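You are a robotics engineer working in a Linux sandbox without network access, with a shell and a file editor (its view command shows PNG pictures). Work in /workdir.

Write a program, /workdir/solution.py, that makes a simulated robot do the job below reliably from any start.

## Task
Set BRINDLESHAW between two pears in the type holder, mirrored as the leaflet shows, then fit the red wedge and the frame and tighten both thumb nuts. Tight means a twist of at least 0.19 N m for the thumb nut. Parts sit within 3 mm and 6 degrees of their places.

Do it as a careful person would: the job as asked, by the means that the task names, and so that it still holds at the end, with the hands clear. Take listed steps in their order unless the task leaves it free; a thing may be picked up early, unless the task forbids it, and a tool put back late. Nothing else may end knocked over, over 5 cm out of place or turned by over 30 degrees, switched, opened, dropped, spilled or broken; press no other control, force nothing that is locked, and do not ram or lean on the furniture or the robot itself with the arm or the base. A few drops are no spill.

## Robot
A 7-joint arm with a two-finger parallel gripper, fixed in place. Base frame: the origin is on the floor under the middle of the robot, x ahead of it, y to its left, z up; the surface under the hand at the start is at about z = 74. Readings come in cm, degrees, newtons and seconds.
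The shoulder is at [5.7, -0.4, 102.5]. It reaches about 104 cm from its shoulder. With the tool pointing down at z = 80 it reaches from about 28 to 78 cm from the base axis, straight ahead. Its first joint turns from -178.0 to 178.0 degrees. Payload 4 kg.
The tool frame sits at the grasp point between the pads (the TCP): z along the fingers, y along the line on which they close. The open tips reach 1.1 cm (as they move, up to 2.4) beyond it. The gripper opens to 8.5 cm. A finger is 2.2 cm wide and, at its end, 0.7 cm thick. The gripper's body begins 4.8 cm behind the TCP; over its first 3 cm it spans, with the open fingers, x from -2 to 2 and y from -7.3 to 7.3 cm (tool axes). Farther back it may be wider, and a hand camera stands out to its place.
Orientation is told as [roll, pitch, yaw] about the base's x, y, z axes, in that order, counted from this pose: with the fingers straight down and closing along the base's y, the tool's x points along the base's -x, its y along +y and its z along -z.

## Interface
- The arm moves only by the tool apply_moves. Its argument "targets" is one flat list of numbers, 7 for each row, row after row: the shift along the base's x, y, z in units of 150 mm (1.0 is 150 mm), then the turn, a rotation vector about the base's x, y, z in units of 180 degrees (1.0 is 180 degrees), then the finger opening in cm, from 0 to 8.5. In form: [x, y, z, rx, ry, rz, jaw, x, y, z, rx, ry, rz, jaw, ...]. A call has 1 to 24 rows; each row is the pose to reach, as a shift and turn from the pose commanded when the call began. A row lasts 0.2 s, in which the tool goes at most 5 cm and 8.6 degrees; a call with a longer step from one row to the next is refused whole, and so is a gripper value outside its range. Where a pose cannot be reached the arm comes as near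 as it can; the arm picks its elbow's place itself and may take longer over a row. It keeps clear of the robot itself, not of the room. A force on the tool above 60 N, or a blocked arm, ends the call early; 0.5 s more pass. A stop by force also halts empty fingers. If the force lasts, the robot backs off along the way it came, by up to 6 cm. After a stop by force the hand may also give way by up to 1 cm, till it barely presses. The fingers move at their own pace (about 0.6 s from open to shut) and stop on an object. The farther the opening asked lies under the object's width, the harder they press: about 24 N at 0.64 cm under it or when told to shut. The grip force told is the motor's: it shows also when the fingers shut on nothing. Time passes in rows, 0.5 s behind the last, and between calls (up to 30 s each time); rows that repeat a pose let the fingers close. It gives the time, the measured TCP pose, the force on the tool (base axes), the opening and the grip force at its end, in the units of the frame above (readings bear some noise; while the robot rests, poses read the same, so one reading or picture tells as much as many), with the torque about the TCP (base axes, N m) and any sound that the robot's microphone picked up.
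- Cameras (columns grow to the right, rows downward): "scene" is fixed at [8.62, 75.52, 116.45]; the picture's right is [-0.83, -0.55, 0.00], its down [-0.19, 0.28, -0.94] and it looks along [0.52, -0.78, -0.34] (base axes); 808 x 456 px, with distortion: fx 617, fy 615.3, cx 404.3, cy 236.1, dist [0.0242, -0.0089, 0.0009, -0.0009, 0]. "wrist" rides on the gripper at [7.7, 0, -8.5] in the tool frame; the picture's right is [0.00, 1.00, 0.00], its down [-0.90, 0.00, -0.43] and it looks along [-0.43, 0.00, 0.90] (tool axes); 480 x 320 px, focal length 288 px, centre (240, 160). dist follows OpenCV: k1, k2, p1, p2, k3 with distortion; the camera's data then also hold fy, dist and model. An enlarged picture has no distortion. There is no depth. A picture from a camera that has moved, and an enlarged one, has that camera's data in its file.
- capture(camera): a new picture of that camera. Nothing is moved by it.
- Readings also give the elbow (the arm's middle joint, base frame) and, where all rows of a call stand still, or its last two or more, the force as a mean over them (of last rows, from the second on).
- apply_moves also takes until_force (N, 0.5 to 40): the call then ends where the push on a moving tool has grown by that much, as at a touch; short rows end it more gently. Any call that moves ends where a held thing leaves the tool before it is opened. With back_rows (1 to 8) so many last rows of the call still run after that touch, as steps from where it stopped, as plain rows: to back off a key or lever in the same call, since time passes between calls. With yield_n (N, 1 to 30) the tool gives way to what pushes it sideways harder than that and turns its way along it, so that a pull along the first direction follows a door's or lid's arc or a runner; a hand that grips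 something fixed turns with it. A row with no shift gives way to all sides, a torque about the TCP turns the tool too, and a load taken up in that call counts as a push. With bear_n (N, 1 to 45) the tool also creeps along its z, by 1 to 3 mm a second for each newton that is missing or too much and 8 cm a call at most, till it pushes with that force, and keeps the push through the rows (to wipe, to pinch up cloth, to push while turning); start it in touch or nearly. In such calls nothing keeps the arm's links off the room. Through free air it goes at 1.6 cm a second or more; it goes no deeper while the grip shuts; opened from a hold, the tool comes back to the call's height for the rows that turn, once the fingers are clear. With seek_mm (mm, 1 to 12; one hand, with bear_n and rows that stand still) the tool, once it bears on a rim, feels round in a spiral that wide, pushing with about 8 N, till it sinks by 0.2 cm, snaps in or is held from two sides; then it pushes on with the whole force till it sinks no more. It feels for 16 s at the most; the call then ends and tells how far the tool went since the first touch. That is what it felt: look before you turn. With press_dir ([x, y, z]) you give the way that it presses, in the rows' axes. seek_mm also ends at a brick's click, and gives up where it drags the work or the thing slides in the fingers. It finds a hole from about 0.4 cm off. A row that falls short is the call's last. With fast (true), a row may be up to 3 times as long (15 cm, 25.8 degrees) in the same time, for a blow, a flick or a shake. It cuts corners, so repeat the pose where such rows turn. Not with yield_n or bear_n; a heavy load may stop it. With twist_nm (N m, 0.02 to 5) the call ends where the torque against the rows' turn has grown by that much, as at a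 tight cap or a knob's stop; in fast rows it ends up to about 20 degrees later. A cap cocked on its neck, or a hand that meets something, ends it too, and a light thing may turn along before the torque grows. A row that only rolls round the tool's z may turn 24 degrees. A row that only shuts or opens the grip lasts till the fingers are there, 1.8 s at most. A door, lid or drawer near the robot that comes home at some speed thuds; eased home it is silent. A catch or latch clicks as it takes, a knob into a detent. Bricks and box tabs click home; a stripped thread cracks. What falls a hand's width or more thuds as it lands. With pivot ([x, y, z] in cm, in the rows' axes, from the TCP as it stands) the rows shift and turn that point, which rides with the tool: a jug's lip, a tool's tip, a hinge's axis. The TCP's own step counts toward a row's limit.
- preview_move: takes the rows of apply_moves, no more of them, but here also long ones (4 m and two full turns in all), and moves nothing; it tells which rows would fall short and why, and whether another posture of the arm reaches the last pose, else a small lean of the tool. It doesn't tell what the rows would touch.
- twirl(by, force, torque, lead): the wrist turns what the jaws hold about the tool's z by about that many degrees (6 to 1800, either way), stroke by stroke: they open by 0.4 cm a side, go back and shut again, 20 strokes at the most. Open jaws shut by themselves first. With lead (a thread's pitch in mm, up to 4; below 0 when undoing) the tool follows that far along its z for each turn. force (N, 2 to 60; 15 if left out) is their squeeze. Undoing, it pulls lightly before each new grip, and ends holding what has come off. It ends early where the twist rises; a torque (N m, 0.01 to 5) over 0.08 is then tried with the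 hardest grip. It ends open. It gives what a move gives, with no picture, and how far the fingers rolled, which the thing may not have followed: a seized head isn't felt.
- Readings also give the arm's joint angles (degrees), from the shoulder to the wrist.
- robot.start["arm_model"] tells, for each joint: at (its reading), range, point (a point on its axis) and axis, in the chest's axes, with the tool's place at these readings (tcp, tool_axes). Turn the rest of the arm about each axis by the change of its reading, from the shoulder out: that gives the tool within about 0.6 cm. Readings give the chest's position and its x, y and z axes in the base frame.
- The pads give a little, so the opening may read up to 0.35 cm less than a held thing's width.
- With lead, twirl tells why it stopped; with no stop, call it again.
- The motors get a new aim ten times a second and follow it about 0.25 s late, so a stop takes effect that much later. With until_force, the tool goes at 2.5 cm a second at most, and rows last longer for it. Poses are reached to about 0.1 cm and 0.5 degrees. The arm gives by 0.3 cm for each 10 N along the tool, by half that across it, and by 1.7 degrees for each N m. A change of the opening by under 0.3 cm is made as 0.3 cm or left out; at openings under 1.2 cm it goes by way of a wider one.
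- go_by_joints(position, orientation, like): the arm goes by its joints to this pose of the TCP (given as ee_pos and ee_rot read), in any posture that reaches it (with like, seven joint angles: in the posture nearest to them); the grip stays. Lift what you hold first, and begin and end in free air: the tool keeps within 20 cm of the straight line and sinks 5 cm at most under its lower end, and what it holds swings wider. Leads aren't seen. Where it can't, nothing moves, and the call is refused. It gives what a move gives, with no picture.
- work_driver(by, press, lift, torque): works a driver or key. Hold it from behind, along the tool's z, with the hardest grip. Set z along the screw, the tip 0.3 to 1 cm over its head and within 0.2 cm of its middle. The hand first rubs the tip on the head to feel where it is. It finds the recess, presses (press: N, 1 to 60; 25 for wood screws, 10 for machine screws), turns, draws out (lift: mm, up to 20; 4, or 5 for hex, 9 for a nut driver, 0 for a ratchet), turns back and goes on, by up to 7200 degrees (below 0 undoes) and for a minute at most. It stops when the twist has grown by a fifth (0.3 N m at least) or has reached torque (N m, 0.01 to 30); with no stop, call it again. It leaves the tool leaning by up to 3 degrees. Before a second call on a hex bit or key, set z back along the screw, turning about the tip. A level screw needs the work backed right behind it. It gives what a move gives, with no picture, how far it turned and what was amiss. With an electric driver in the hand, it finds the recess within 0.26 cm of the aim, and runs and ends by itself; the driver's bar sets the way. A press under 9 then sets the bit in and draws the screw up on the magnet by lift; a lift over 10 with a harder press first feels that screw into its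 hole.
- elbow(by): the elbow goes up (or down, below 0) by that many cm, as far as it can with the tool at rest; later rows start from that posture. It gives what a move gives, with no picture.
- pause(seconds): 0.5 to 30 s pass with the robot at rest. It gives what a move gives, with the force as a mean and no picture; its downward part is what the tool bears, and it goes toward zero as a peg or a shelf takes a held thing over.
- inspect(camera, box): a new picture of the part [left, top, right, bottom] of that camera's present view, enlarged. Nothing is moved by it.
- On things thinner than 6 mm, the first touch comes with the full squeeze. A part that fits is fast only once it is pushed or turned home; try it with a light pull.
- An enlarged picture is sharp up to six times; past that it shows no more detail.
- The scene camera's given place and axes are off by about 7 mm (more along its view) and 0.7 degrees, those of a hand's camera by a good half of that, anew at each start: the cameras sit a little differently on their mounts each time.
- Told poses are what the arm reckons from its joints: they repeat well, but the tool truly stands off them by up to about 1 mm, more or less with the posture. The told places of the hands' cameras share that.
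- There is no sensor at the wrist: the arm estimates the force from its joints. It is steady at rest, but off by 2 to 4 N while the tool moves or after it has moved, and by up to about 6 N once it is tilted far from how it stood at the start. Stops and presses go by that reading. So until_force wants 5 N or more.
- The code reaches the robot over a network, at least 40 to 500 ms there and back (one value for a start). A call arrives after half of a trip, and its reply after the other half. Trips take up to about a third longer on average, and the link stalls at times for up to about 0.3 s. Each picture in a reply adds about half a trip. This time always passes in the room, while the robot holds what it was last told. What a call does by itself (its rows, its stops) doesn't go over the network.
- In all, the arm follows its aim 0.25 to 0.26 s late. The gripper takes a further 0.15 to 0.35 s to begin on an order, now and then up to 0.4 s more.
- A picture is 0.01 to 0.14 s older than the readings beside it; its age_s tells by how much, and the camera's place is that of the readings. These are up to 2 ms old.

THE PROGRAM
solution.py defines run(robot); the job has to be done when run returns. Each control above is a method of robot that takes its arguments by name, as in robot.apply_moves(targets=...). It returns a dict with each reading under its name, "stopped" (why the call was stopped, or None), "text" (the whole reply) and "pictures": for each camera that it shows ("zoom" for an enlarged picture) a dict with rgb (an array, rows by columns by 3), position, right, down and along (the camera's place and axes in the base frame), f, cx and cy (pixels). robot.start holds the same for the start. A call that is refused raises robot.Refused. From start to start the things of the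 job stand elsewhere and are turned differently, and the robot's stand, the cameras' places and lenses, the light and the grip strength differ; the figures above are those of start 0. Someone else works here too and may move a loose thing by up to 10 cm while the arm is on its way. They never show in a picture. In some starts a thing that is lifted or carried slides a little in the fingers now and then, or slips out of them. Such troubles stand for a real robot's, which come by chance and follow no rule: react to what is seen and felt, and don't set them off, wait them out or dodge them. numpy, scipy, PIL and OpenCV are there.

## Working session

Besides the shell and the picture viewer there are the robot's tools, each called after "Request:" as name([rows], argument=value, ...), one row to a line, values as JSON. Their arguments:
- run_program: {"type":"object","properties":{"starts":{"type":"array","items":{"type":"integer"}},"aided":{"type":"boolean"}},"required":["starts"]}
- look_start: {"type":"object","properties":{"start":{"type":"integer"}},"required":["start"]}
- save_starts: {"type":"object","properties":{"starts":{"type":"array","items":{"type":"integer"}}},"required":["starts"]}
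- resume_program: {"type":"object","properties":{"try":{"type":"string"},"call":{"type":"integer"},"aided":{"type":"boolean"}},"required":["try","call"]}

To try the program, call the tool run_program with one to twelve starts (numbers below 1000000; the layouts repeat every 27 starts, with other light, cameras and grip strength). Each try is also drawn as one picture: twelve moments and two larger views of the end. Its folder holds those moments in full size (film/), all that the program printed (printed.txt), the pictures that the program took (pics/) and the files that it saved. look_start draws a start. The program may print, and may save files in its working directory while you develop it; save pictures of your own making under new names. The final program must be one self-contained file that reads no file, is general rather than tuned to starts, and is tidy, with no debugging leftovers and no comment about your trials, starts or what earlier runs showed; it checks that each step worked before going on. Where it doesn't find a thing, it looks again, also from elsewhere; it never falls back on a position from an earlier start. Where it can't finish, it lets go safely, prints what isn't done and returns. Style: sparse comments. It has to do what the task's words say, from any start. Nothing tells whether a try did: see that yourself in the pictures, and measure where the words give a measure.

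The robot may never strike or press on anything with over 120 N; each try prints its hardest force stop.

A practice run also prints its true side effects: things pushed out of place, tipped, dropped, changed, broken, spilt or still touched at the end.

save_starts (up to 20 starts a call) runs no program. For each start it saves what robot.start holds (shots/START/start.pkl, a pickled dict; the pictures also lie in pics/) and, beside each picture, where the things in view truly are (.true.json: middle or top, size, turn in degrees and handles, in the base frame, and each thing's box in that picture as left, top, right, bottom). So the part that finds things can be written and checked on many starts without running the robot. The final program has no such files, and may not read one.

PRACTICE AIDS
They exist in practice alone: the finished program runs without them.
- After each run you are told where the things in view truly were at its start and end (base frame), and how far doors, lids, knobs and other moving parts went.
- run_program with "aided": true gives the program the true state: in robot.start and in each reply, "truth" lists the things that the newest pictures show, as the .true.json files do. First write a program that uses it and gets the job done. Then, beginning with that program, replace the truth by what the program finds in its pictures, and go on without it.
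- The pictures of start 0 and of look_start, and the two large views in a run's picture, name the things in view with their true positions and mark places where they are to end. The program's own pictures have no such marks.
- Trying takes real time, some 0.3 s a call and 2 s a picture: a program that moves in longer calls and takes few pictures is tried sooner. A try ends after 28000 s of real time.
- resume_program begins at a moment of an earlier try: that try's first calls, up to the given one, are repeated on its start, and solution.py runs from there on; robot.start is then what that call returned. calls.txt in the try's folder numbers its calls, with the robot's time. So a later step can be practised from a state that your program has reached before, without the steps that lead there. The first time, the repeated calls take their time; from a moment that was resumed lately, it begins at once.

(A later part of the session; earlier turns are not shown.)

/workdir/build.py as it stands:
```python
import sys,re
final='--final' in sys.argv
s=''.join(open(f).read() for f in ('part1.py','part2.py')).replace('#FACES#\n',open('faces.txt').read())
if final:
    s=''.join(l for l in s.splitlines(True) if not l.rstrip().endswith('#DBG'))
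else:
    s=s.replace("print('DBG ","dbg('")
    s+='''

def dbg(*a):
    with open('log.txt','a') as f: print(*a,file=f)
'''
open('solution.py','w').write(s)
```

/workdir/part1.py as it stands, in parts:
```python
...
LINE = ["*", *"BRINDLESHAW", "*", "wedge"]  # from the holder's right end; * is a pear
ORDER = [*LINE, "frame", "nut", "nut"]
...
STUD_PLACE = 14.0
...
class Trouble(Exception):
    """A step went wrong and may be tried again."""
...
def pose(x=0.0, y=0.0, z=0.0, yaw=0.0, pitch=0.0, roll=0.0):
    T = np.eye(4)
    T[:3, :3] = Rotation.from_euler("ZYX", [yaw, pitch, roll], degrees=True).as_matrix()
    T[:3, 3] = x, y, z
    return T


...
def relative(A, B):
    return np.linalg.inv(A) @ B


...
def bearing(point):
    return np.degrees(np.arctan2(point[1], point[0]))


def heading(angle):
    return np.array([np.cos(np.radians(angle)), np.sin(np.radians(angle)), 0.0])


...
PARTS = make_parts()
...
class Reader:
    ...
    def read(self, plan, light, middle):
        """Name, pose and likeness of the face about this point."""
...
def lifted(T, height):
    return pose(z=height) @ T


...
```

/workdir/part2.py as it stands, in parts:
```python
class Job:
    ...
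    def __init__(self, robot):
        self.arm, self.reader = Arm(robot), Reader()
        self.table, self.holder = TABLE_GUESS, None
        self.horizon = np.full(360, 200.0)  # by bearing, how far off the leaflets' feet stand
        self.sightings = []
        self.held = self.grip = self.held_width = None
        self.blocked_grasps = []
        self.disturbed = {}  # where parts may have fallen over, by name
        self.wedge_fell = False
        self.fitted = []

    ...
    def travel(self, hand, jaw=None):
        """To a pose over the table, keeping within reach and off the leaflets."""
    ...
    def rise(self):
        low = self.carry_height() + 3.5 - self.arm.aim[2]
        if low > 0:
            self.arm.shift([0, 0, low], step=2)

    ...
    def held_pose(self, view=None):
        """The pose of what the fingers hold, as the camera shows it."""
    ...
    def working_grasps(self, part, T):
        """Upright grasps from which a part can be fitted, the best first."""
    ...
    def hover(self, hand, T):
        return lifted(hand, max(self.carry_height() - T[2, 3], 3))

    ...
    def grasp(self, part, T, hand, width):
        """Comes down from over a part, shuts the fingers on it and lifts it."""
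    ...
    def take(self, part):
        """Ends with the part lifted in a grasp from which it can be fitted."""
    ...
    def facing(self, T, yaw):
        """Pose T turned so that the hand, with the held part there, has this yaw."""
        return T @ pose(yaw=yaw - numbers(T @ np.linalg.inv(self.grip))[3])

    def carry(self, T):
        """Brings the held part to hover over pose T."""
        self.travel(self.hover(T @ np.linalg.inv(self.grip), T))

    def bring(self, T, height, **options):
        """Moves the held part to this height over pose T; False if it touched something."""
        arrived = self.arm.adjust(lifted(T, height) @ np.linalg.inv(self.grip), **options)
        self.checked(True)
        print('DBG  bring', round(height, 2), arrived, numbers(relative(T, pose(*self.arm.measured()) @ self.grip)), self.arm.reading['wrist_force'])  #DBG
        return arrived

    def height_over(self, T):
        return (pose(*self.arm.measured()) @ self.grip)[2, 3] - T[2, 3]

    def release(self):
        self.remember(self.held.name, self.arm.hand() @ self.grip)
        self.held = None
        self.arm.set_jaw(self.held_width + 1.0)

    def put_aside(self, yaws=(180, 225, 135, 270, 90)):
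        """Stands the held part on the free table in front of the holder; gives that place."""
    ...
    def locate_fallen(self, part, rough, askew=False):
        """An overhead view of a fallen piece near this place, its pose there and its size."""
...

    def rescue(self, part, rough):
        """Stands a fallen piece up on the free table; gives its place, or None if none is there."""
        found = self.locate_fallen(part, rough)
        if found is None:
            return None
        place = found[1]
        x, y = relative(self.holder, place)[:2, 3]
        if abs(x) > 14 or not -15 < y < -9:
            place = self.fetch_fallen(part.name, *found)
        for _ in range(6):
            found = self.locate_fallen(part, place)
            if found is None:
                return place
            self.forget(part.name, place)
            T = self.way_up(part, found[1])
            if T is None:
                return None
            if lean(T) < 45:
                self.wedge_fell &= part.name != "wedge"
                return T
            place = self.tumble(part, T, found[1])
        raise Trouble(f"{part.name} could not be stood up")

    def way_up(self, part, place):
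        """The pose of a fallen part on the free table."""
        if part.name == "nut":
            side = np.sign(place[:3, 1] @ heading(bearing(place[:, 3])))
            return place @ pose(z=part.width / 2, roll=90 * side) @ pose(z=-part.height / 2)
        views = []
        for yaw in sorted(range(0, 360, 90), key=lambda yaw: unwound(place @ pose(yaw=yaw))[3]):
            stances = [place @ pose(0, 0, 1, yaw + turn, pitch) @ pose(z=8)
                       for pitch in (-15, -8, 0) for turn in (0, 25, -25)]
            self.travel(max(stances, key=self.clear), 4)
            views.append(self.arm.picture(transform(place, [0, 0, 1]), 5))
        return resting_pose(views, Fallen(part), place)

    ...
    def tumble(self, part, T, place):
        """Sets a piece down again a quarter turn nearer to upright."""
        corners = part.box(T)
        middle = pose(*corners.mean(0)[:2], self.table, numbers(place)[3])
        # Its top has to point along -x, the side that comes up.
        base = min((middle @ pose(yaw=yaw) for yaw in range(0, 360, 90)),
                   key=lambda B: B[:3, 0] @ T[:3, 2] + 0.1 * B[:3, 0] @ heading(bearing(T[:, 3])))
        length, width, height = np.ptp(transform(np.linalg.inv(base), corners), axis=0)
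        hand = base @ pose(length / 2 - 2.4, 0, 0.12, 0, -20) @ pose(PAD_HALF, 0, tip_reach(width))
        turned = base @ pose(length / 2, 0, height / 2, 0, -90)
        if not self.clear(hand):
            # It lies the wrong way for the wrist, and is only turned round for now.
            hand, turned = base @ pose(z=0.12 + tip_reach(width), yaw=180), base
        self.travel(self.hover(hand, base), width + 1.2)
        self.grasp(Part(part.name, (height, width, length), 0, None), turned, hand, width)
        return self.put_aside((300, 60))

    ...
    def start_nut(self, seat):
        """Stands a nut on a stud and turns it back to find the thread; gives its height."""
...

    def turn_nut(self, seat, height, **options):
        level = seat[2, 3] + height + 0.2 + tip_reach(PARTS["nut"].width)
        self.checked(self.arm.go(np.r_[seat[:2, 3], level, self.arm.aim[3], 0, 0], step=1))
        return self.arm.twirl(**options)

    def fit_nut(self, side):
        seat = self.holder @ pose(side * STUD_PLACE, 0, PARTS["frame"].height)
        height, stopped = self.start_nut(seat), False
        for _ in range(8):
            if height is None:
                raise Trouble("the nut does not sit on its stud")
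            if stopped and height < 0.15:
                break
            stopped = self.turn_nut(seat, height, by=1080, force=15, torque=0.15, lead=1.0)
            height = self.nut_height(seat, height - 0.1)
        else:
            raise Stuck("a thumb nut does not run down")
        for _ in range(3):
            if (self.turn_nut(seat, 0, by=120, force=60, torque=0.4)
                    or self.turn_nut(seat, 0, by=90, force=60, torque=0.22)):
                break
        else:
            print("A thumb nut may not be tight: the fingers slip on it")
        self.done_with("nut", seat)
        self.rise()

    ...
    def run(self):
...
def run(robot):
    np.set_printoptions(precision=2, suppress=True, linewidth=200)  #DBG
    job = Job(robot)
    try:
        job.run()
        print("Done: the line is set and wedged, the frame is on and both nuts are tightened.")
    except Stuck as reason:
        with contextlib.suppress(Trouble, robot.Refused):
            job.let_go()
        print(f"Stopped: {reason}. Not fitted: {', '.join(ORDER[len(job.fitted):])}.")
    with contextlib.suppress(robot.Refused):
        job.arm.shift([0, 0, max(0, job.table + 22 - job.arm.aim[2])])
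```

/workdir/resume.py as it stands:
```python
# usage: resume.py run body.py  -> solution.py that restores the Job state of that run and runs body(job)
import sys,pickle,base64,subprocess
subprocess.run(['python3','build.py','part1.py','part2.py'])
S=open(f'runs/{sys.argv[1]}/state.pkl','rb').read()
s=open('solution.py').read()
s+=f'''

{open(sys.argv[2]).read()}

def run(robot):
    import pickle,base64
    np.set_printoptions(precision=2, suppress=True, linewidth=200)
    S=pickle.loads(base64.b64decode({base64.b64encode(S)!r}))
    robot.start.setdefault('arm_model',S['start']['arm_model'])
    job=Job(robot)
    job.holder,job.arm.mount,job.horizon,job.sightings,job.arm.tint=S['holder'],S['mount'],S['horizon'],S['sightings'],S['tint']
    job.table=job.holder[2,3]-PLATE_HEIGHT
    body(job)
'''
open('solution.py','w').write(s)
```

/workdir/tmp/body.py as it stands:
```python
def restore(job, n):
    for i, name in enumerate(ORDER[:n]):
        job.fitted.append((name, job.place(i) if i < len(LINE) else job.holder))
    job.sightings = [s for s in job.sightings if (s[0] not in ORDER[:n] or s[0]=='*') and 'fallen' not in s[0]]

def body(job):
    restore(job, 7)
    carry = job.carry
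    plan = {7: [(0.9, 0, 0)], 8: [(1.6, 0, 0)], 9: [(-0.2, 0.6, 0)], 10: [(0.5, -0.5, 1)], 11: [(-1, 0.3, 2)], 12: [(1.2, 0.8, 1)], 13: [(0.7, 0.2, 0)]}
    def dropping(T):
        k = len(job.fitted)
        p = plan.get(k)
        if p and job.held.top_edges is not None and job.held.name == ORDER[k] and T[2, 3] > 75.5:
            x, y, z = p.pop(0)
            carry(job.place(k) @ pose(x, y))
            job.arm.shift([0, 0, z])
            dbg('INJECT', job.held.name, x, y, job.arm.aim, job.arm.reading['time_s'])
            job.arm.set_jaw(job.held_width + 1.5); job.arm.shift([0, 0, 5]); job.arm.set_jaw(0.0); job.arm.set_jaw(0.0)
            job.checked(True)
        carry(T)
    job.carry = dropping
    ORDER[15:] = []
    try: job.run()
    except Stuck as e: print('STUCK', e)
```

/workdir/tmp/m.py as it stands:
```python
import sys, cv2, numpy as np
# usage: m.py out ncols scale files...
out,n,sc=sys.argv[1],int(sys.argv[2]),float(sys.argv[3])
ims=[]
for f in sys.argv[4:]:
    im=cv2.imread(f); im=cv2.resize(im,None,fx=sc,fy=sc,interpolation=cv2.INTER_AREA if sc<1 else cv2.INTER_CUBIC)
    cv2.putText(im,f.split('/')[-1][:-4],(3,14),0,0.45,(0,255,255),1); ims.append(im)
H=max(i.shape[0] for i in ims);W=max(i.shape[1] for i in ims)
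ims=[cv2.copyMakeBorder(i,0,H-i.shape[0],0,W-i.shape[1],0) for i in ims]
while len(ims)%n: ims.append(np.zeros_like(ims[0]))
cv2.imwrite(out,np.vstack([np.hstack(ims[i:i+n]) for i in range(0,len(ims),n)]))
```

```bash
cd /workdir && n=$(grep -n "INJECT frame" runs/046_start21/log.txt | cut -d: -f1); tail -n +$n runs/046_start21/log.txt | grep -vE "^elbow|^crowding|bring" | cut -c1-165 | sed -e "s/'force'/f/; s/the twist at the wrist rose to the torque asked for/TORQUE/"; ls runs/046_start21/pics/*.png | sort -t/ -k4 -n | tail -14 | xargs -n1 basename | tr '\n' ' '
```

```text
INJECT frame [ 68.11  -7.94  81.67 272.42   0.1    0.15] 1691.1
TROUBLE frame left the fingers 1697.7 [ 61.5   -6.51  85.8  270.     0.    -0.  ] [-15.1, 44.6, -15.2, 77.5, 12.3, 59.2, 88.0]
examine frame [ 66.94 -10.85  75.34 -89.05   0.     2.32] 0.94 [ 67.07 -10.88  75.38 -88.8   -0.     0.  ]
TROUBLE the fingers met something on their way to frame 1709.2 [ 66.9   -7.36  78.68 270.7    0.     2.2 ] [-13.6, 55.1, -13.3, 69.4, 13.0, 54.6, 89.5]
examine frame [ 66.91 -10.87  75.33 -89.09  -0.08   2.74] 0.95 [ 67.01 -10.81  75.23 -88.98  -0.     0.  ]
TROUBLE the fingers met something on their way to frame 1724.0 [ 66.94 -14.33  78.69  91.1    0.3   -2.2 ] [-3.0, 56.7, 22.5, 66.9, -22.5, 58.2, -61.5]
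examine frame [ 66.94 -10.82  75.34 -89.08   0.32   2.54] 0.95 [ 67.02 -10.82  75.22 -89.    -0.     0.  ]
examine frame [ 66.95 -10.82  75.33 -89.07   0.26   2.11] 1.0 [ 66.94 -10.82  75.34 -89.08   0.32   2.54]
gripped frame 1.25 22.2 [ 68.55  -9.81  77.87 270.93   0.26   1.26] [-1.0, -1.1, 2.0] 1743.0
held frame [-0.   -0.04 -0.   -0.27 -0.04  0.05] 0.99 tight 0.94  1746.5
examine frame [ 50.02 -10.07  74.   -89.84  -0.1    0.94] 0.97 [ 50.14  -9.88  73.9  -89.73  -0.     0.  ]
gripped frame 4.6 32.9 [ 49.99 -13.57  76.27  90.16   0.1   -0.94] [-1.4, -1.4, 4.0] 1769.5
held frame [ 0.01 -0.07 -0.   -0.46  0.17 -0.1 ] 0.93 tight 0.88  1772.8
line [ 0.03 -0.05  0.   -0.   -0.    0.  ] 0.943327239488117
held frame [-0.07 -0.05 -0.07 -0.01 -0.16  0.24] 0.89 tight 0.84  1774.7
frame off [-0.07 -0.    1.93 -0.01 -0.16  0.24]
line [ 0.02 -0.04  0.   -0.   -0.    0.  ] 0.9396709323583181
held frame [ 0.01  0.09 -0.03 -0.03 -0.3   0.16] 0.92 tight 0.87  1776.0
frame off [ 0.01  0.08  1.97 -0.03 -0.3   0.16]
line [ 0.01 -0.02  0.   -0.   -0.    0.  ] 0.9105545617173524
held frame [ 0.01 -0.05  0.08  0.06 -0.1   0.32] 0.9 tight 0.85  1777.4
frame off [ 0.01 -0.07  2.08  0.06 -0.1   0.32]
line [ 0.04 -0.05  0.   -0.   -0.    0.  ] 0.9378427787934186
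held frame [ 0.03  0.06 -0.07 -0.02 -0.11  0.1 ] 0.9 tight 0.85  1778.7
frame off [ 0.03  0.08  1.93 -0.02 -0.11  0.1 ]
frame sits [ 0.02  0.1  -0.03  0.03 -0.    0.  ] 0.9006734006734006
examine nut [80.99  6.01 73.96  0.   -0.    0.  ] 0.99
gripped nut 2.55 32.5 [ 80.46   5.97  76.76 184.24  25.5    0.  ] [-0.8, -1.1, 3.1] 1802.1
held nut [-0.32 -0.1   0.01 -0.14 14.28 -1.12] 0.55 tight 0.45 SLID 1806.6
examine nut [50.   -9.78 73.94  0.   -0.    0.  ] 0.98
gripped nut 2.6 32.1 [ 50.    -9.78  76.57 168.94   0.     0.  ] [-0.2, -0.3, 1.9] 1831.1
INJECT nut [ 50.    -9.78  80.62 168.94   0.     0.  ] 1832.3
TROUBLE nut left the fingers 1838.5 [ 50.    -9.78  85.97 168.94   0.     0.  ] [-30.1, 34.5, -26.0, 100.7, 19.1, 49.2, -15.6]
examine nut [50.15 -9.79 73.96  0.   -0.    0.  ] 0.97
gripped nut 2.6 32.6 [ 50.15  -9.79  76.59 168.95   0.     0.  ] [-1.3, -0.6, 1.2] 1848.7
held nut [-0.    0.05  0.02  0.    0.12  0.01] 0.92 tight 0.87  1854.0
nut [-0.03 -0.04  0.56  0.   -0.3   0.25] 0.83
twirl {'by': 1080, f: 15, 'torque': 0.15, 'lead': 1.0} 810.0 None [ 61.51 -24.05  80.01 -31.5    0.2    0.4 ]
nut [-0.02 -0.01  0.34 -0.   -0.13  0.1 ] 0.85
twirl {'by': 1080, f: 15, 'torque': 0.15, 'lead': 1.0} 900.0 None [ 61.46 -23.94  79.73 -31.3    0.4   -0.1 ]
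nut [-0.02 -0.02  0.09  0.   -0.26 -0.13] 0.82
twirl {'by': 1080, f: 15, 'torque': 0.15, 'lead': 1.0} 244.0 TORQUE [ 61.46 -23.99  79.78 127.7    0.    -0.1 ]
nut [ 0.03 -0.05  0.02 -0.    0.02  0.16] 0.78
twirl {'by': 120, f: 60, 'torque': 0.4} 120.0 None [ 61.56 -23.99  79.72   7.6   -0.2   -0.2 ]
twirl {'by': 90, f: 60, 'torque': 0.22} 1.0 TORQUE [ 61.55 -24.01  79.7    6.6    0.2    0.1 ]
examine nut [ 76.15 -34.12  73.95   0.    -0.     0.  ] 0.93
gripped nut 2.48 32.4 [ 75.67 -33.91  76.75 155.86  25.5    0.  ] [-0.3, -1.8, 1.6] 2084.0
INJECT nut [ 53.86 -14.13  82.13 242.86  25.5    0.  ] 2088.5
TROUBLE nut left the fingers 2094.9 [ 49.9  -10.53  86.13 258.68  25.5    0.  ] [-58.3, 46.8, -47.6, 96.7, 9.4, 52.4, 93.2]
examine nut [ 53.19 -14.94  73.96   0.    -0.     0.  ] 0.97
gripped nut 2.6 32.7 [ 53.19 -14.94  76.59 164.31   0.     0.  ] [-0.3, -1.4, 2.0] 2105.6
held nut [ 0.03 -0.    0.04  0.    0.11  0.05] 0.9 tight 0.85  2111.5
nut [-0.01 -0.01  0.03 -0.   -0.18  0.35] 0.87
twirl {'by': 1080, f: 15, 'torque': 0.15, 'lead': 1.0} 810.0 None [61.39  4.04 79.8  -6.2  -0.5  -0.3 ]
nut [-0.07 -0.09 -0.    0.   -0.37  0.41] 0.79
twirl {'by': 1080, f: 15, 'torque': 0.15, 'lead': 1.0} 900.0 None [61.46  3.99 79.67 -6.6  -0.7   0.6 ]
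nut [-0.07 -0.04  0.03  0.   -0.25  0.26] 0.79
twirl {'by': 1080, f: 15, 'torque': 0.15, 'lead': 1.0} 900.0 None [61.48  3.94 79.8  -7.2   0.1   0.4 ]
nut [-0.03 -0.03  0.03  0.   -0.22  0.25] 0.79
twirl {'by': 1080, f: 15, 'torque': 0.15, 'lead': 1.0} 900.0 None [61.45  4.06 79.85 -7.1  -0.3  -0.5 ]
nut [-0.08 -0.05  0.04 -0.   -0.18  0.51] 0.8
twirl {'by': 1080, f: 15, 'torque': 0.15, 'lead': 1.0} 900.0 None [61.46  4.   79.76 -7.    0.   -0.5 ]
nut [-0.03 -0.06  0.   -0.   -0.31  0.34] 0.81
twirl {'by': 1080, f: 15, 'torque': 0.15, 'lead': 1.0} 720.0 None [61.43  3.96 79.64 -7.4   0.2   0.  ]
nut [ 0.01 -0.04  0.03  0.   -0.17  0.14] 0.78
twirl {'by': 1080, f: 15, 'torque': 0.15, 'lead': 1.0} 900.0 None [61.53  3.93 79.78 -7.5  -0.2  -0.3 ]
nut [-0.01 -0.05  0.02  0.   -0.29  0.31] 0.79
twirl {'by': 1080, f: 15, 'torque': 0.15, 'lead': 1.0} 900.0 None [61.44  4.01 79.69 -7.4   0.1  -0.5 ]
nut [-0.05 -0.08  0.03  0.   -0.23  0.27] 0.79
1270_zoom.png 1272_zoom.png 1283_zoom.png 1285_zoom.png 1292_zoom.png 1299_zoom.png 1302_zoom.png 1306_zoom.png 1309_zoom.png 1313_zoom.png 1316_zoom.png 1320_zoom.png 1323_zoom.png 1327_zoom.png 
```

```bash
cd /workdir/runs/046_start21/pics && ls *.png | sort -n | tail -30 | tr '\n' ' '; python3 /workdir/tmp/m.py /workdir/tmp/I.png 5 0.53 $(ls *.png | sort -n | tail -27 | head -20)
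```

```text
1193_zoom.png 1195_zoom.png 1197_zoom.png 1203_wrist.png 1206_zoom.png 1208_zoom.png 1214_zoom.png 1223_zoom.png 1225_zoom.png 1236_zoom.png 1238_zoom.png 1245_zoom.png 1252_zoom.png 1255_zoom.png 1259_zoom.png 1262_zoom.png 1270_zoom.png 1272_zoom.png 1283_zoom.png 1285_zoom.png 1292_zoom.png 1299_zoom.png 1302_zoom.png 1306_zoom.png 1309_zoom.png 1313_zoom.png 1316_zoom.png 1320_zoom.png 1323_zoom.png 1327_zoom.png 
```

View /workdir/tmp/I.png

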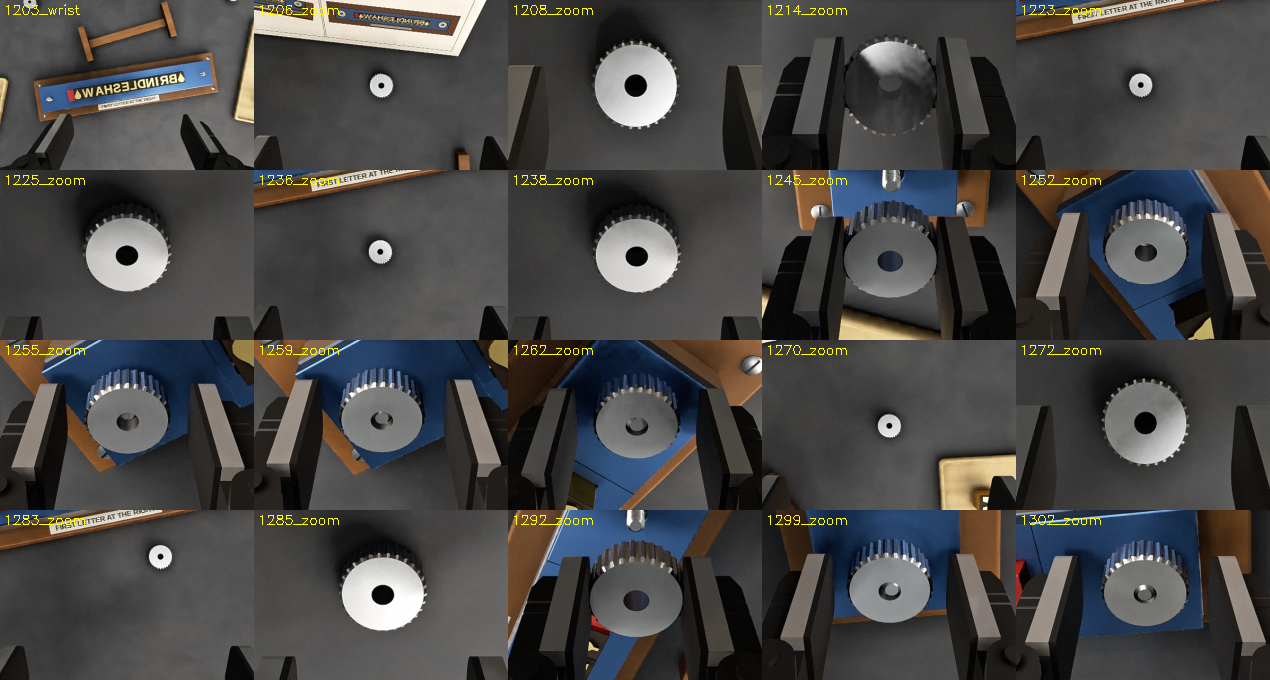

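```bash
cd /workdir && tail -4 runs/046_start21/calls.txt && cp part1.py tmp/part1_v7.py && cp part2.py tmp/part2_v7.py && python3 - <<'E'
def sub(f, a, b):
    s=open(f).read(); assert s.count(a)==1,(f,a,s.count(a)); open(f,'w').write(s.replace(a,b))
sub('part2.py','''    def rescue(self, part, rough):
        """Stands a fallen piece up on the free table; gives its place, or None if none is there."""
        found = self.locate_fallen(part, rough)
        if found is None:
            return None
        place = found[1]
        x, y = relative(self.holder, place)[:2, 3]
''','''    def rescue(self, part, place):
        """Stands a fallen piece up on the free table; gives its place, or None if none is there."""
        found = self.locate_fallen(part, place)
        if found is None:
            return None
        x, y = relative(self.holder, found[1])[:2, 3]
''')
sub('part2.py','''            T = self.way_up(part, found[1])
''','''            T = self.way_up(part, found[1], -place[:3, 0])
''')
sub('part2.py','''    def way_up(self, part, place):
        """The pose of a fallen part on the free table."""
        if part.name == "nut":
            side = np.sign(place[:3, 1] @ heading(bearing(place[:, 3])))
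            return place @ pose(z=part.width / 2, roll=90 * side) @ pose(z=-part.height / 2)
''','''    def way_up(self, part, place, likely):
        """The pose of a fallen part. A nut's faces look alike: its top is the likely way."""
        if part.name == "nut":
            roll = -90 if place[:3, 1] @ likely > 0 else 90
            return place @ pose(z=part.width / 2, roll=roll) @ pose(z=-part.height / 2)
''')
sub('part2.py','''    def turn_nut(self''','''    def turn_over(self, seat):
        """Takes a loose nut off its stud and lays it on the table, the other way up."""
        nut = PARTS["nut"]
        hand = self.working_grasps(nut, seat)[0]
        self.travel(self.hover(hand, seat), nut.width + 1.2)
        self.grasp(nut, seat, hand, nut.width)
        place = self.put_aside()
        self.rescue(nut, self.tumble(nut, place @ pose(z=nut.height, roll=180), place))

    def turn_nut(self''')
E
cat > tmp/body4.py <<'E'
def body(job):
    for i, name in enumerate(ORDER[:15]):
        job.fitted.append((name, job.place(i) if i < len(LINE) else job.holder))
    job.fitted.append(('nut', job.holder @ pose(STUD_PLACE, 0, 0.6)))
    job.sightings = []
    job.rise()
    seat = job.holder @ pose(-STUD_PLACE, 0, 0.6)
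    nut = PARTS['nut']
    hand = job.working_grasps(nut, seat)[0]
    job.travel(job.hover(hand, seat), nut.width + 1.2)
    job.grasp(nut, seat, hand, nut.width)
    job.put_aside()
    print('as it is', job.start_nut(seat))
    job.rise()
    job.turn_over(seat)
    print('turned over', job.start_nut(seat))
E
python3 resume.py 041_start21 tmp/body4.py
```

```text
1248 2616.7 s inspect
1249 2617.8 s apply_moves
1250 2690.4 s twirl
1251 2690.5 s inspect
```

Request:
resume_program(try="046_start21", call=1251)

```text
start 21: the program crashed; ended at 2003 s after 4 calls; force stops 0; side effects: none; picture: runs/047_start21/film.png
truly, at the start (base frame, cm): pear ornament middle [60.7, 26.1, 75.6], turned 83.0 degrees; letter b type middle [64.1, 18.8, 75.6], turned -9.0 degrees; letter r type middle [59.5, -38.1, 75.6], turned -113.0 degrees; letter i type middle [55.3, 28.1, 75.6], turned -114.0 degrees; letter n type middle [60.8, -50.8, 75.6], turned 83.0 degrees; letter d type middle [53.4, 22.7, 75.6], turned -112.0 degrees; letter l type middle [57.5, -43.4, 75.6], turned 151.0 degrees; letter e type middle [62.8, -45.5, 75.6], turned -105.0 degrees; letter s type middle [58.7, 20.8, 75.6], turned -101.0 degrees; letter h type middle [68.0, 29.5, 75.6], turned -121.0 degrees; letter a type middle [57.3, 33.4, 75.6], turned 164.0 degrees; letter w type middle [62.6, 31.5, 75.6], turned -123.0 degrees; pear ornament middle [55.5, -48.8, 75.6], turned -107.0 degrees; locking wedge middle [52.2, -41.4, 75.4], turned -21.0 degrees; locking frame middle [71.5, -12.2, 75.7], turned -86.0 degrees; thumb nut middle [81.0, 6.0, 74.5], turned 119.0 degrees
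truly, at the end (base frame, cm): pear ornament middle [61.5, -19.7, 77.2], turned -90.0 degrees; letter b type middle [56.5, -14.3, 75.2], turned -90.0 degrees; letter r type middle [58.7, -29.7, 75.2], turned -104.0 degrees; letter i type middle [55.3, 28.1, 75.6], turned -114.0 degrees; letter n type middle [60.8, -50.8, 75.6], turned 83.0 degrees; letter d type middle [53.4, 22.7, 75.6], turned -112.0 degrees; letter l type middle [57.5, -43.4, 75.6], turned 151.0 degrees; letter e type middle [62.8, -45.5, 75.6], turned -105.0 degrees; letter s type middle [58.7, 20.8, 75.6], turned -101.0 degrees; letter h type middle [68.0, 29.5, 75.6], turned -121.0 degrees; letter a type middle [57.3, 33.4, 75.6], turned 164.0 degrees; letter w type middle [62.6, 31.5, 75.6], turned -123.0 degrees; pear ornament middle [55.5, -48.8, 75.6], turned -107.0 degrees; locking wedge middle [52.2, -41.4, 75.4], turned -21.0 degrees; locking frame middle [71.3, -13.4, 75.7], turned -86.0 degrees; thumb nut middle [81.0, 6.0, 74.5], turned 119.0 degrees
Traceback (most recent call last):
  File "solution.py", line 1638, in run
    body(job)
    ~~~~^^^^^
  File "solution.py", line 1622, in body
    job.grasp(nut, seat, hand, nut.width)
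    ~~~~~~~~~^^^^^^^^^^^^^^^^^^^^^^^^^^^^
  File "solution.py", line 1225, in grasp
    raise Trouble(f"the fingers did not close on {part.name}")
<run_path>.Trouble: the fingers did not close on nut
```

```bash
cd /workdir && python3 build.py; d=$(ls -d runs/* | tail -1); echo $d; grep -vE "^elbow|^crowding" $d/log.txt | cut -c1-130
```

```text
runs/047_start21
gripped nut 1.8 0.1 [ 61.48   3.99  79.77 183.71   0.     0.  ] [0.6, -1.2, 2.3] 2003.3
```

```bash
cd /workdir && cat > tmp/body4.py <<'E'
def body(job):
    for i, name in enumerate(ORDER[:15]):
        job.fitted.append((name, job.place(i) if i < len(LINE) else job.holder))
    job.sightings = [s for s in job.sightings if s[0] == 'nut']
    job.rise()
    seat = job.holder @ pose(STUD_PLACE, 0, 0.6)
    nut = PARTS['nut']
    try:
        job.take(nut)
        place = job.put_aside()
        job.rescue(nut, job.tumble(nut, place @ pose(z=nut.height, roll=180), place))
        print('turned over once', job.start_nut(seat))
        job.rise()
        job.turn_over(seat)
        print('turned over twice', job.start_nut(seat))
    except Trouble as e: print('TROUBLE', e)
E
sed -n '395,399p' runs/042_start35/calls.txt; grep -n "frame sits" -A3 runs/042_start35/log.txt | cut -c1-150; awk '$4=="capture"{print}' runs/042_start35/calls.txt | tail -1; python3 resume.py 042_start35 tmp/body4.py
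```

```text
395 660.2 s inspect
396 661.3 s apply_moves
397 733.5 s twirl
398 733.6 s inspect
399 734.7 s apply_moves
203:frame sits [-0.02 -0.02 -0.08 -0.13 -0.    0.  ] 0.9057239057239057
204-elbow [22.1, 34.4, 21.5, 86.7, -21.5, 36.8, 16.1] [ 0.01  0.01 -0.    0.1   0.   -0.1 ]
205-crowding [0.1 0.1 0.1 0.1 0.1 0.1 0.1 0.1 0.1]
206-examine nut [72.54 10.22 73.98  0.   -0.    0.  ] 0.97
372 558.6 s capture
```

Request:
resume_program(try="042_start35", call=372)

```text
start 35: the program ran to its end; ended at 630 s after 39 calls; force stops 0; side effects: none; picture: runs/048_start35/film.png
truly, at the start (base frame, cm): pear ornament middle [46.7, 24.9, 75.6], turned 101.0 degrees; letter b type middle [52.1, 18.9, 75.6], turned 8.0 degrees; letter r type middle [51.1, -31.4, 75.6], turned -113.0 degrees; letter i type middle [41.0, 25.1, 75.6], turned -97.0 degrees; letter n type middle [52.6, -44.1, 75.6], turned 84.0 degrees; letter d type middle [40.7, 19.4, 75.6], turned -95.0 degrees; letter l type middle [49.2, -36.8, 75.6], turned 151.0 degrees; letter e type middle [54.5, -38.7, 75.6], turned -104.0 degrees; letter s type middle [46.4, 19.2, 75.6], turned -83.0 degrees; letter h type middle [52.6, 30.3, 75.6], turned -104.0 degrees; letter a type middle [41.2, 30.8, 75.6], turned -179.0 degrees; letter w type middle [46.9, 30.6, 75.6], turned -106.0 degrees; pear ornament middle [47.2, -42.1, 75.6], turned -106.0 degrees; locking wedge middle [43.8, -34.8, 75.4], turned -21.0 degrees; locking frame middle [64.0, 0.1, 75.7], turned -92.0 degrees; thumb nut middle [72.6, 10.2, 74.5], turned -90.0 degrees
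truly, at the end (base frame, cm): pear ornament middle [42.6, 9.5, 75.0], turned 148.0 degrees; letter b type middle [51.5, -13.2, 77.2], turned -90.0 degrees; letter r type middle [51.5, -11.7, 77.2], turned -90.0 degrees; letter i type middle [51.5, -10.4, 77.2], turned -90.0 degrees; letter n type middle [51.5, -9.2, 77.2], turned -88.0 degrees; letter d type middle [43.0, 2.9, 75.2], turned -91.0 degrees; letter l type middle [51.5, -6.2, 77.2], turned -90.0 degrees; letter e type middle [51.5, -4.8, 77.2], turned -90.0 degrees; letter s type middle [51.5, -3.3, 77.2], turned -90.0 degrees; letter h type middle [51.5, -1.8, 77.2], turned -90.0 degrees; letter a type middle [51.5, -0.2, 77.2], turned -90.0 degrees; letter w type middle [51.5, 1.8, 77.2], turned -90.0 degrees; pear ornament middle [51.5, -14.7, 77.2], turned -90.0 degrees; locking wedge middle [43.8, -34.8, 75.4], turned -21.0 degrees; locking frame middle [64.6, -0.5, 75.7], turned -92.0 degrees; thumb nut middle [39.6, -6.8, 74.5], turned -171.0 degrees
TROUBLE nut left the fingers
```

```bash
cd /workdir && python3 build.py; d=$(ls -d runs/* | tail -1); echo $d; grep -vE "^elbow|^crowding" $d/log.txt | cut -c1-120
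```

```text
runs/048_start35
examine nut [72.54 10.24 73.98  0.   -0.    0.  ] 0.98
gripped nut 2.59 44.4 [72.54 10.24 76.61 38.03  0.    0.  ] [-0.2, -1.0, -0.5] 574.7
held nut [ 0.11  0.1  -0.   -0.    0.05 -0.03] 1.02 tight 0.97  580.7
 bring 1.0 True [ 0.06  0.06  0.92  0.31  0.07 -0.17] [0.3, -1.0, 0.4]
 bring -0.8 False [ 0.01  0.05 -0.01  0.31  0.07 -0.17] [0.6, 0.2, 0.1]
gripped nut 2.59 44.3 [ 40.59  -5.62  76.69 134.86 -20.     0.  ] [1.0, -0.7, 0.1] 596.7
 bring 1.0 True [-0.02  0.01  0.91 -0.29 -0.2   0.03] [-0.1, -2.8, 0.2]
 bring -0.8 False [ 0.02  0.02 -0.03 -0.38 -0.2   0.07] [-0.8, -1.8, 0.9]
fallen [ 39.87  -5.05  73.96 175.24  -0.     0.  ] 2.569669227600098 1.0814939785003663
fallen [ 39.87  -5.06  73.96 174.29  -0.     0.  ] 2.5774939727783206 1.0799627685546875
gripped nut 2.59 44.5 [ 40.04  -3.39  76.69 264.29 -20.     0.  ] [1.6, -0.8, 0.3] 628.4
```

```bash
cd /workdir && python3 - <<'E'
def sub(f, a, b):
    s=open(f).read(); assert s.count(a)==1,(f,a,s.count(a)); open(f,'w').write(s.replace(a,b))
sub('part2.py','''length / 2 - 2.4, 0, 0.12, 0, -20)''','''length / 2 - 2.2, 0, 0.15, 0, -20)''')
E
cat > tmp/body4.py <<'E'
def body(job):
    job.sightings = [s for s in job.sightings if s[0] == 'nut']
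    seat = job.holder @ pose(STUD_PLACE, 0, 0.6)
    nut = PARTS['nut']
    def put():
        job.take(nut)
        goal = job.facing(seat, bearing(seat[:, 3]) + 290)
        job.carry(lifted(goal, 1)); job.held_pose()
        if job.bring(goal, 1.4, step=0.3, until_force=8): job.bring(goal, -0.8, step=0.15, until_force=6)
        h = job.height_over(goal); job.release(); job.rise()
        return h
    try:
        job.take(nut)
        place = job.put_aside()
        job.rescue(nut, job.tumble(nut, place @ pose(z=nut.height, roll=180), place))
        h = put(); print('turned over once', h)
        job.turn_over(lifted(seat, h))
        print('turned over twice', put())
    except Trouble as e: print('TROUBLE', e)
E
python3 resume.py 041_start19 tmp/body4.py
```

```text
(no output)
```

Request:
resume_program(try="041_start19", call=56)

```text
start 19: the program ran to its end; ended at 278 s after 115 calls; force stops 0; side effects: none; picture: runs/049_start19/film.png
truly, at the start (base frame, cm): pear ornament middle [52.9, 25.9, 75.6], turned 95.0 degrees; letter b type middle [57.7, 19.5, 75.6], turned 3.0 degrees; letter r type middle [49.7, -35.8, 75.6], turned -78.0 degrees; letter i type middle [47.2, 26.7, 75.6], turned -102.0 degrees; letter n type middle [58.1, -45.4, 75.6], turned 119.0 degrees; letter d type middle [46.4, 21.0, 75.6], turned -100.0 degrees; letter l type middle [51.1, -41.3, 75.6], turned -174.0 degrees; letter e type middle [56.6, -39.9, 75.6], turned -70.0 degrees; letter s type middle [52.1, 20.2, 75.6], turned -88.0 degrees; letter h type middle [59.3, 30.8, 75.6], turned -109.0 degrees; letter a type middle [48.0, 32.3, 75.6], turned 176.0 degrees; letter w type middle [53.6, 31.5, 75.6], turned -111.0 degrees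; pear ornament middle [52.6, -46.9, 75.6], turned -71.0 degrees; locking wedge middle [45.6, -42.8, 75.4], turned 14.0 degrees; locking frame middle [63.3, -10.2, 75.7], turned -96.0 degrees; thumb nut middle [72.3, -0.9, 74.5], turned -65.0 degrees
truly, at the end (base frame, cm): pear ornament middle [52.9, 25.9, 75.6], turned 95.0 degrees; letter b type middle [57.7, 19.5, 75.6], turned 3.0 degrees; letter r type middle [49.7, -35.8, 75.6], turned -78.0 degrees; letter i type middle [47.2, 26.7, 75.6], turned -102.0 degrees; letter n type middle [58.1, -45.4, 75.6], turned 119.0 degrees; letter d type middle [46.4, 21.0, 75.6], turned -100.0 degrees; letter l type middle [51.1, -41.3, 75.6], turned -174.0 degrees; letter e type middle [56.6, -39.9, 75.6], turned -70.0 degrees; letter s type middle [52.1, 20.2, 75.6], turned -88.0 degrees; letter h type middle [59.3, 30.8, 75.6], turned -109.0 degrees; letter a type middle [48.0, 32.3, 75.6], turned 176.0 degrees; letter w type middle [53.6, 31.5, 75.6], turned -111.0 degrees; pear ornament middle [52.6, -46.9, 75.6], turned -71.0 degrees; locking wedge middle [45.6, -42.8, 75.4], turned 14.0 degrees; locking frame middle [63.3, -10.2, 75.7], turned -96.0 degrees; thumb nut middle [51.5, -24.0, 78.3], turned 14.0 degrees
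turned over once -0.5922074956577887
turned over twice 0.6539539861947645
```

```bash
cd /workdir && python3 build.py; d=$(ls -d runs/* | tail -1); echo $d; grep -vE "^elbow|^crowding" $d/log.txt | cut -c1-100
```

```text
runs/049_start19
examine nut [72.29 -0.96 73.92  0.   -0.    0.  ] 1.0
gripped nut 2.48 36.2 [ 72.29  -0.96  76.55 119.24   0.     0.  ] [0.8, -1.0, 1.4] 79.8
held nut [0.01 0.04 0.05 0.   0.02 0.13] 0.92 tight 0.87  84.3
 bring 1.0 True [ 0.05  0.05  0.94 -0.01 -0.43  0.15] [0.8, -0.7, 1.0]
 bring -0.8 False [ 0.07  0.   -0.02 -0.01 -0.43  0.15] [1.4, -0.1, 0.8]
gripped nut 2.56 36.1 [ 40.48 -10.52  76.7  136.67 -20.     0.  ] [0.5, 0.9, 0.1] 99.8
 bring 1.0 True [ 0.01  0.01  0.99 -0.27  0.    0.24] [-1.8, 1.7, -2.2]
 bring -0.8 False [ 0.05  0.    0.02 -0.4  -0.8   0.04] [-0.5, 0.8, 0.1]
fallen [ 40.23 -10.18  73.94 165.96  -0.     0.  ] 2.5996464157104495 1.1056271076202393
fallen [ 40.22 -10.19  73.94 168.69  -0.     0.  ] 2.59597583770752 1.0996097469329835
gripped nut 2.59 36.5 [ 40.52  -8.74  76.7  258.69 -20.     0.  ] [0.9, 0.0, 1.7] 132.6
 bring 1.0 True [-0.07 -0.02  0.96  0.22  0.7   0.17] [-1.7, 0.1, -3.6]
 bring -0.8 False [-0.03 -0.01  0.24  0.21  0.3   0.1 ] [-1.3, 1.3, -0.7]
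examine nut [ 39.93 -10.04  73.95   0.    -0.     0.  ] 0.95
gripped nut 2.48 35.7 [ 39.93 -10.04  76.58 165.89   0.     0.  ] [-0.8, 0.6, 2.4] 160.7
held nut [0.02 0.   0.02 0.   0.11 0.12] 0.72 tight 0.67  165.7
 bring 1.4 True [ 0.08 -0.    1.41 -0.27 -0.4   0.09] [-0.5, 0.4, 1.3]
 bring -0.8 True [ 0.01 -0.01 -0.59 -0.27 -0.4   0.09] [0.2, 0.6, 6.1]
gripped nut 2.48 36.4 [ 51.47 -24.04  79.18 154.97   0.     0.  ] [1.2, -1.3, 0.8] 185.0
held nut [ 0.05  0.02 -0.    0.    0.09 -0.11] 0.92 tight 0.88  188.4
 bring 1.0 True [-0.04  0.    0.99 -0.11 -0.12  0.35] [-0.2, 0.2, 1.9]
 bring -0.8 False [-0.02  0.01  0.02 -0.01 -0.12  0.35] [1.7, 1.1, 3.0]
gripped nut 2.59 35.9 [ 40.66  -9.9   76.7  190.93 -20.     0.  ] [-0.6, 1.1, 1.3] 204.5
 bring 1.0 True [-0.05 -0.09  0.98 -0.02  0.   -0.07] [-0.7, 1.8, -0.7]
 bring -0.8 False [ 0.01 -0.01  0.07 -0.02 -0.6  -0.07] [0.0, 2.6, 0.6]
fallen [ 39.75 -10.07  73.94 165.96  -0.     0.  ] 2.5996464157104495 1.1056271076202393
fallen [ 39.75 -10.07  73.94 165.96  -0.     0.  ] 2.5996464157104495 1.1056271076202393
gripped nut 2.59 36.4 [ 40.11  -8.64  76.7  255.96 -20.     0.  ] [1.6, 0.6, 2.0] 234.9
 bring 1.0 True [-0.03 -0.03  0.99 -0.07  0.7   0.2 ] [-2.0, 1.0, -1.0]
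 bring -0.8 False [ 0.01  0.03  0.18 -0.21 -0.1   0.  ] [-2.4, 1.2, 0.9]
examine nut [ 39.94 -10.12  73.95   0.    -0.     0.  ] 0.93
gripped nut 2.48 35.9 [ 39.94 -10.12  76.58 165.78   0.     0.  ] [-1.0, -0.4, 0.9] 264.1
held nut [-0.    0.02  0.02  0.    0.07  0.04] 0.71 tight 0.66  269.4
 bring 1.4 True [ 0.06  0.05  1.43  0.33 -0.66  0.06] [-0.3, -0.5, 1.5]
 bring -0.8 False [ 0.03 -0.02  0.65  0.33 -0.66  0.06] [-0.1, -1.2, 1.8]
```

```bash
cd /workdir && python3 - <<'E'
def sub(f, a, b):
    s=open(f).read(); assert s.count(a)==1,(f,a,s.count(a)); open(f,'w').write(s.replace(a,b))
sub('part2.py','''        height, stopped = self.start_nut(seat), False
        for _ in range(8):
            if height is None:
                raise Trouble("the nut does not sit on its stud")
            if stopped and height < 0.15:
                break
''','''        height, stopped, idle = self.start_nut(seat), False, 0
        for _ in range(8):
            if height is None:
                raise Trouble("the nut does not sit on its stud")
            if stopped and height < 0.15:
                break
            idle += height < 0.15
            if idle > 2:
                self.rise()
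                self.turn_over(seat)
                raise Trouble("the nut spun freely and has been turned over")
''')
E
cat > tmp/body4.py <<'E'
def body(job):
    nut = PARTS['nut']
    fit_frame = job.fit_frame
    def then_flip():
        fit_frame()
        job.take(nut)
        place = job.put_aside()
        job.rescue(nut, job.tumble(nut, place @ pose(z=nut.height, roll=180), place))
        dbg('INJECT flipped')
    job.fit_frame = then_flip
    try: job.run(); print('DONE')
    except Stuck as e: print('STUCK', e)
E
python3 resume.py 041_start19 tmp/body4.py
```

```text
(no output)
```

Request:
resume_program(try="041_start19", call=56)

```text
start 19: the program ran to its end; ended at 1365 s after 494 calls; force stops 0; side effects: none; picture: runs/050_start19/film.png
truly, at the start (base frame, cm): pear ornament middle [52.9, 25.9, 75.6], turned 95.0 degrees; letter b type middle [57.7, 19.5, 75.6], turned 3.0 degrees; letter r type middle [49.7, -35.8, 75.6], turned -78.0 degrees; letter i type middle [47.2, 26.7, 75.6], turned -102.0 degrees; letter n type middle [58.1, -45.4, 75.6], turned 119.0 degrees; letter d type middle [46.4, 21.0, 75.6], turned -100.0 degrees; letter l type middle [51.1, -41.3, 75.6], turned -174.0 degrees; letter e type middle [56.6, -39.9, 75.6], turned -70.0 degrees; letter s type middle [52.1, 20.2, 75.6], turned -88.0 degrees; letter h type middle [59.3, 30.8, 75.6], turned -109.0 degrees; letter a type middle [48.0, 32.3, 75.6], turned 176.0 degrees; letter w type middle [53.6, 31.5, 75.6], turned -111.0 degrees; pear ornament middle [52.6, -46.9, 75.6], turned -71.0 degrees; locking wedge middle [45.6, -42.8, 75.4], turned 14.0 degrees; locking frame middle [63.3, -10.2, 75.7], turned -96.0 degrees; thumb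 nut middle [72.3, -0.9, 74.5], turned -65.0 degrees
truly, at the end (base frame, cm): pear ornament middle [51.5, -1.5, 77.2], turned -90.0 degrees; letter b type middle [51.5, -18.3, 77.2], turned -90.0 degrees; letter r type middle [51.5, -16.7, 77.2], turned -90.0 degrees; letter i type middle [51.5, -15.4, 77.2], turned -90.0 degrees; letter n type middle [51.5, -14.2, 77.2], turned -90.0 degrees; letter d type middle [51.5, -12.7, 77.2], turned -90.0 degrees; letter l type middle [51.5, -11.2, 77.2], turned -90.0 degrees; letter e type middle [51.5, -9.9, 77.2], turned -90.0 degrees; letter s type middle [51.5, -8.4, 77.2], turned -90.0 degrees; letter h type middle [51.5, -6.9, 77.2], turned -90.0 degrees; letter a type middle [51.5, -5.3, 77.2], turned -90.0 degrees; letter w type middle [51.5, -3.3, 77.2], turned -90.0 degrees; pear ornament middle [51.5, -19.8, 77.2], turned -90.0 degrees; locking wedge middle [51.5, -0.3, 77.0], turned 90.0 degrees; locking frame middle [51.5, -10.0, 76.9], turned -90.0 degrees; thumb nut middle [51.5, -24.0, 77.7], turned 135.0 degrees
Trying again: the nut spun freely and has been turned over
DONE
```

```bash
cd /workdir && python3 build.py; d=$(ls -d runs/* | tail -1); echo $d; sed -n '/INJECT/,$p' $d/log.txt | grep -E "^nut|^twirl|TROUBLE|^fallen" | sed -e "s/'force'/f/; s/the twist at the wrist rose to the torque asked for/TORQUE/" | cut -c1-80
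```

```text
runs/050_start19
nut [-0.04 -0.03  0.02  0.   -0.07  0.07] 0.98
twirl {'by': 1080, f: 15, 'torque': 0.15, 'lead': 1.0} 820.0 None [ 51.49 -24.07
nut [ 0.01 -0.07  0.02  0.   -0.25  0.1 ] 0.88
twirl {'by': 1080, f: 15, 'torque': 0.15, 'lead': 1.0} 900.0 None [ 51.4  -23.97
nut [-0.02 -0.07  0.03  0.   -0.37 -0.03] 0.85
fallen [ 40.25 -10.13  73.94 168.69  -0.     0.  ] 2.609704055786133 1.154522218
fallen [ 40.24 -10.14  73.94 168.69  -0.     0.  ] 2.59597583770752 1.1545222854
TROUBLE the nut spun freely and has been turned over 899.1 [ 38.15 -12.78  94.03
nut [ 0.   -0.05  0.5   0.   -0.08  0.09] 0.98
twirl {'by': 1080, f: 15, 'torque': 0.15, 'lead': 1.0} 830.0 None [ 51.52 -24.06
nut [ 0.01 -0.03  0.34  0.   -0.29 -0.13] 0.9
twirl {'by': 1080, f: 15, 'torque': 0.15, 'lead': 1.0} 890.0 None [ 51.48 -24.06
nut [-0.   -0.03  0.07 -0.   -0.47 -0.15] 0.88
twirl {'by': 1080, f: 15, 'torque': 0.15, 'lead': 1.0} 219.0 TORQUE [ 51.51 -24.
nut [ 0.02 -0.04  0.01  0.    0.21 -0.02] 0.79
twirl {'by': 120, f: 60, 'torque': 0.4} 31.0 TORQUE [ 51.49 -24.03  79.75 128.6 
nut [-0.01 -0.05  0.53  0.   -0.04  0.23] 0.96
twirl {'by': 1080, f: 15, 'torque': 0.15, 'lead': 1.0} 830.0 None [ 51.53   3.98
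nut [-0.01 -0.04  0.32 -0.   -0.21  0.11] 0.94
twirl {'by': 1080, f: 15, 'torque': 0.15, 'lead': 1.0} 900.0 None [ 51.52   3.96
nut [-0.02 -0.02  0.08  0.   -0.11  0.01] 0.94
twirl {'by': 1080, f: 15, 'torque': 0.15, 'lead': 1.0} 219.0 TORQUE [ 51.43   4.
nut [ 0.   -0.02  0.03  0.    0.08  0.03] 0.81
twirl {'by': 120, f: 60, 'torque': 0.4} 120.0 None [51.48  3.99 79.79 64.6  -0.2
twirl {'by': 90, f: 60, 'torque': 0.22} 2.0 TORQUE [51.44  3.91 79.7  50.3  -0.1
```

```bash
cd /workdir && python3 - <<'E'
def sub(f, a, b):
    s=open(f).read(); assert s.count(a)==1,(f,a,s.count(a)); open(f,'w').write(s.replace(a,b))
sub('part2.py','''            print("A thumb nut may not be tight: the fingers slip on it")
''','''            self.slack_nut = True
''')
sub('part2.py','''        self.wedge_fell = False
''','''        self.wedge_fell = self.slack_nut = False
''')
sub('part2.py','''        print("Done: the line is set and wedged, the frame is on and both nuts are tightened.")
''','''        print("All is fitted, but a nut never reached its torque." if job.slack_nut else
              "Done: the line is set and wedged, the frame is on and both nuts are tight.")
''')
E
python3 build.py --final && python3 -c "import solution" && awk 'length>100 {print FNR": "length}' solution.py; grep -nE "DBG|dbg|pickle|open\(|import " solution.py; grep -nE "^\s*#|  # " solution.py | cut -c1-130; wc -l solution.py; cp solution.py tmp/final_v1.py; md5sum solution.py
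```

```text
7:import collections
8:import contextlib
9:import itertools
11:import cv2
12:import numpy as np
13:from scipy.ndimage import gaussian_filter1d
14:from scipy.optimize import least_squares
15:from scipy.spatial.transform import Rotation
17:LINE = ["*", *"BRINDLESHAW", "*", "wedge"]  # from the holder's right end; * is a pear
38:# Width of each sort, and the outline of its face as seen from above, in 0.01 mm.
548:        # One stem of a wider letter may pass for an I.
832:    # Points on the outside of the gripper, its camera and the wrist, in the hand's axes.
839:        self.horizon = np.full(360, 200.0)  # by bearing, how far off the leaflets' feet stand
843:        self.disturbed = {}  # where parts may have fallen over, by name
847:    # Getting about
891:    # Looking
1085:    # Taking and putting down
1095:            # Off its middle, so that the camera sees an end of the window.
1097:        # The pads stay behind the side that will meet the line.
1266:    # Pieces that have fallen over
1343:        # Its top has to point along -x, the side that comes up.
1350:            # It lies the wrong way for the wrist, and is only turned round for now.
1356:    # The steps
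1582 solution.py
5d1ca8803f44a0ed9f5c2dbf1d583c31  solution.py
```

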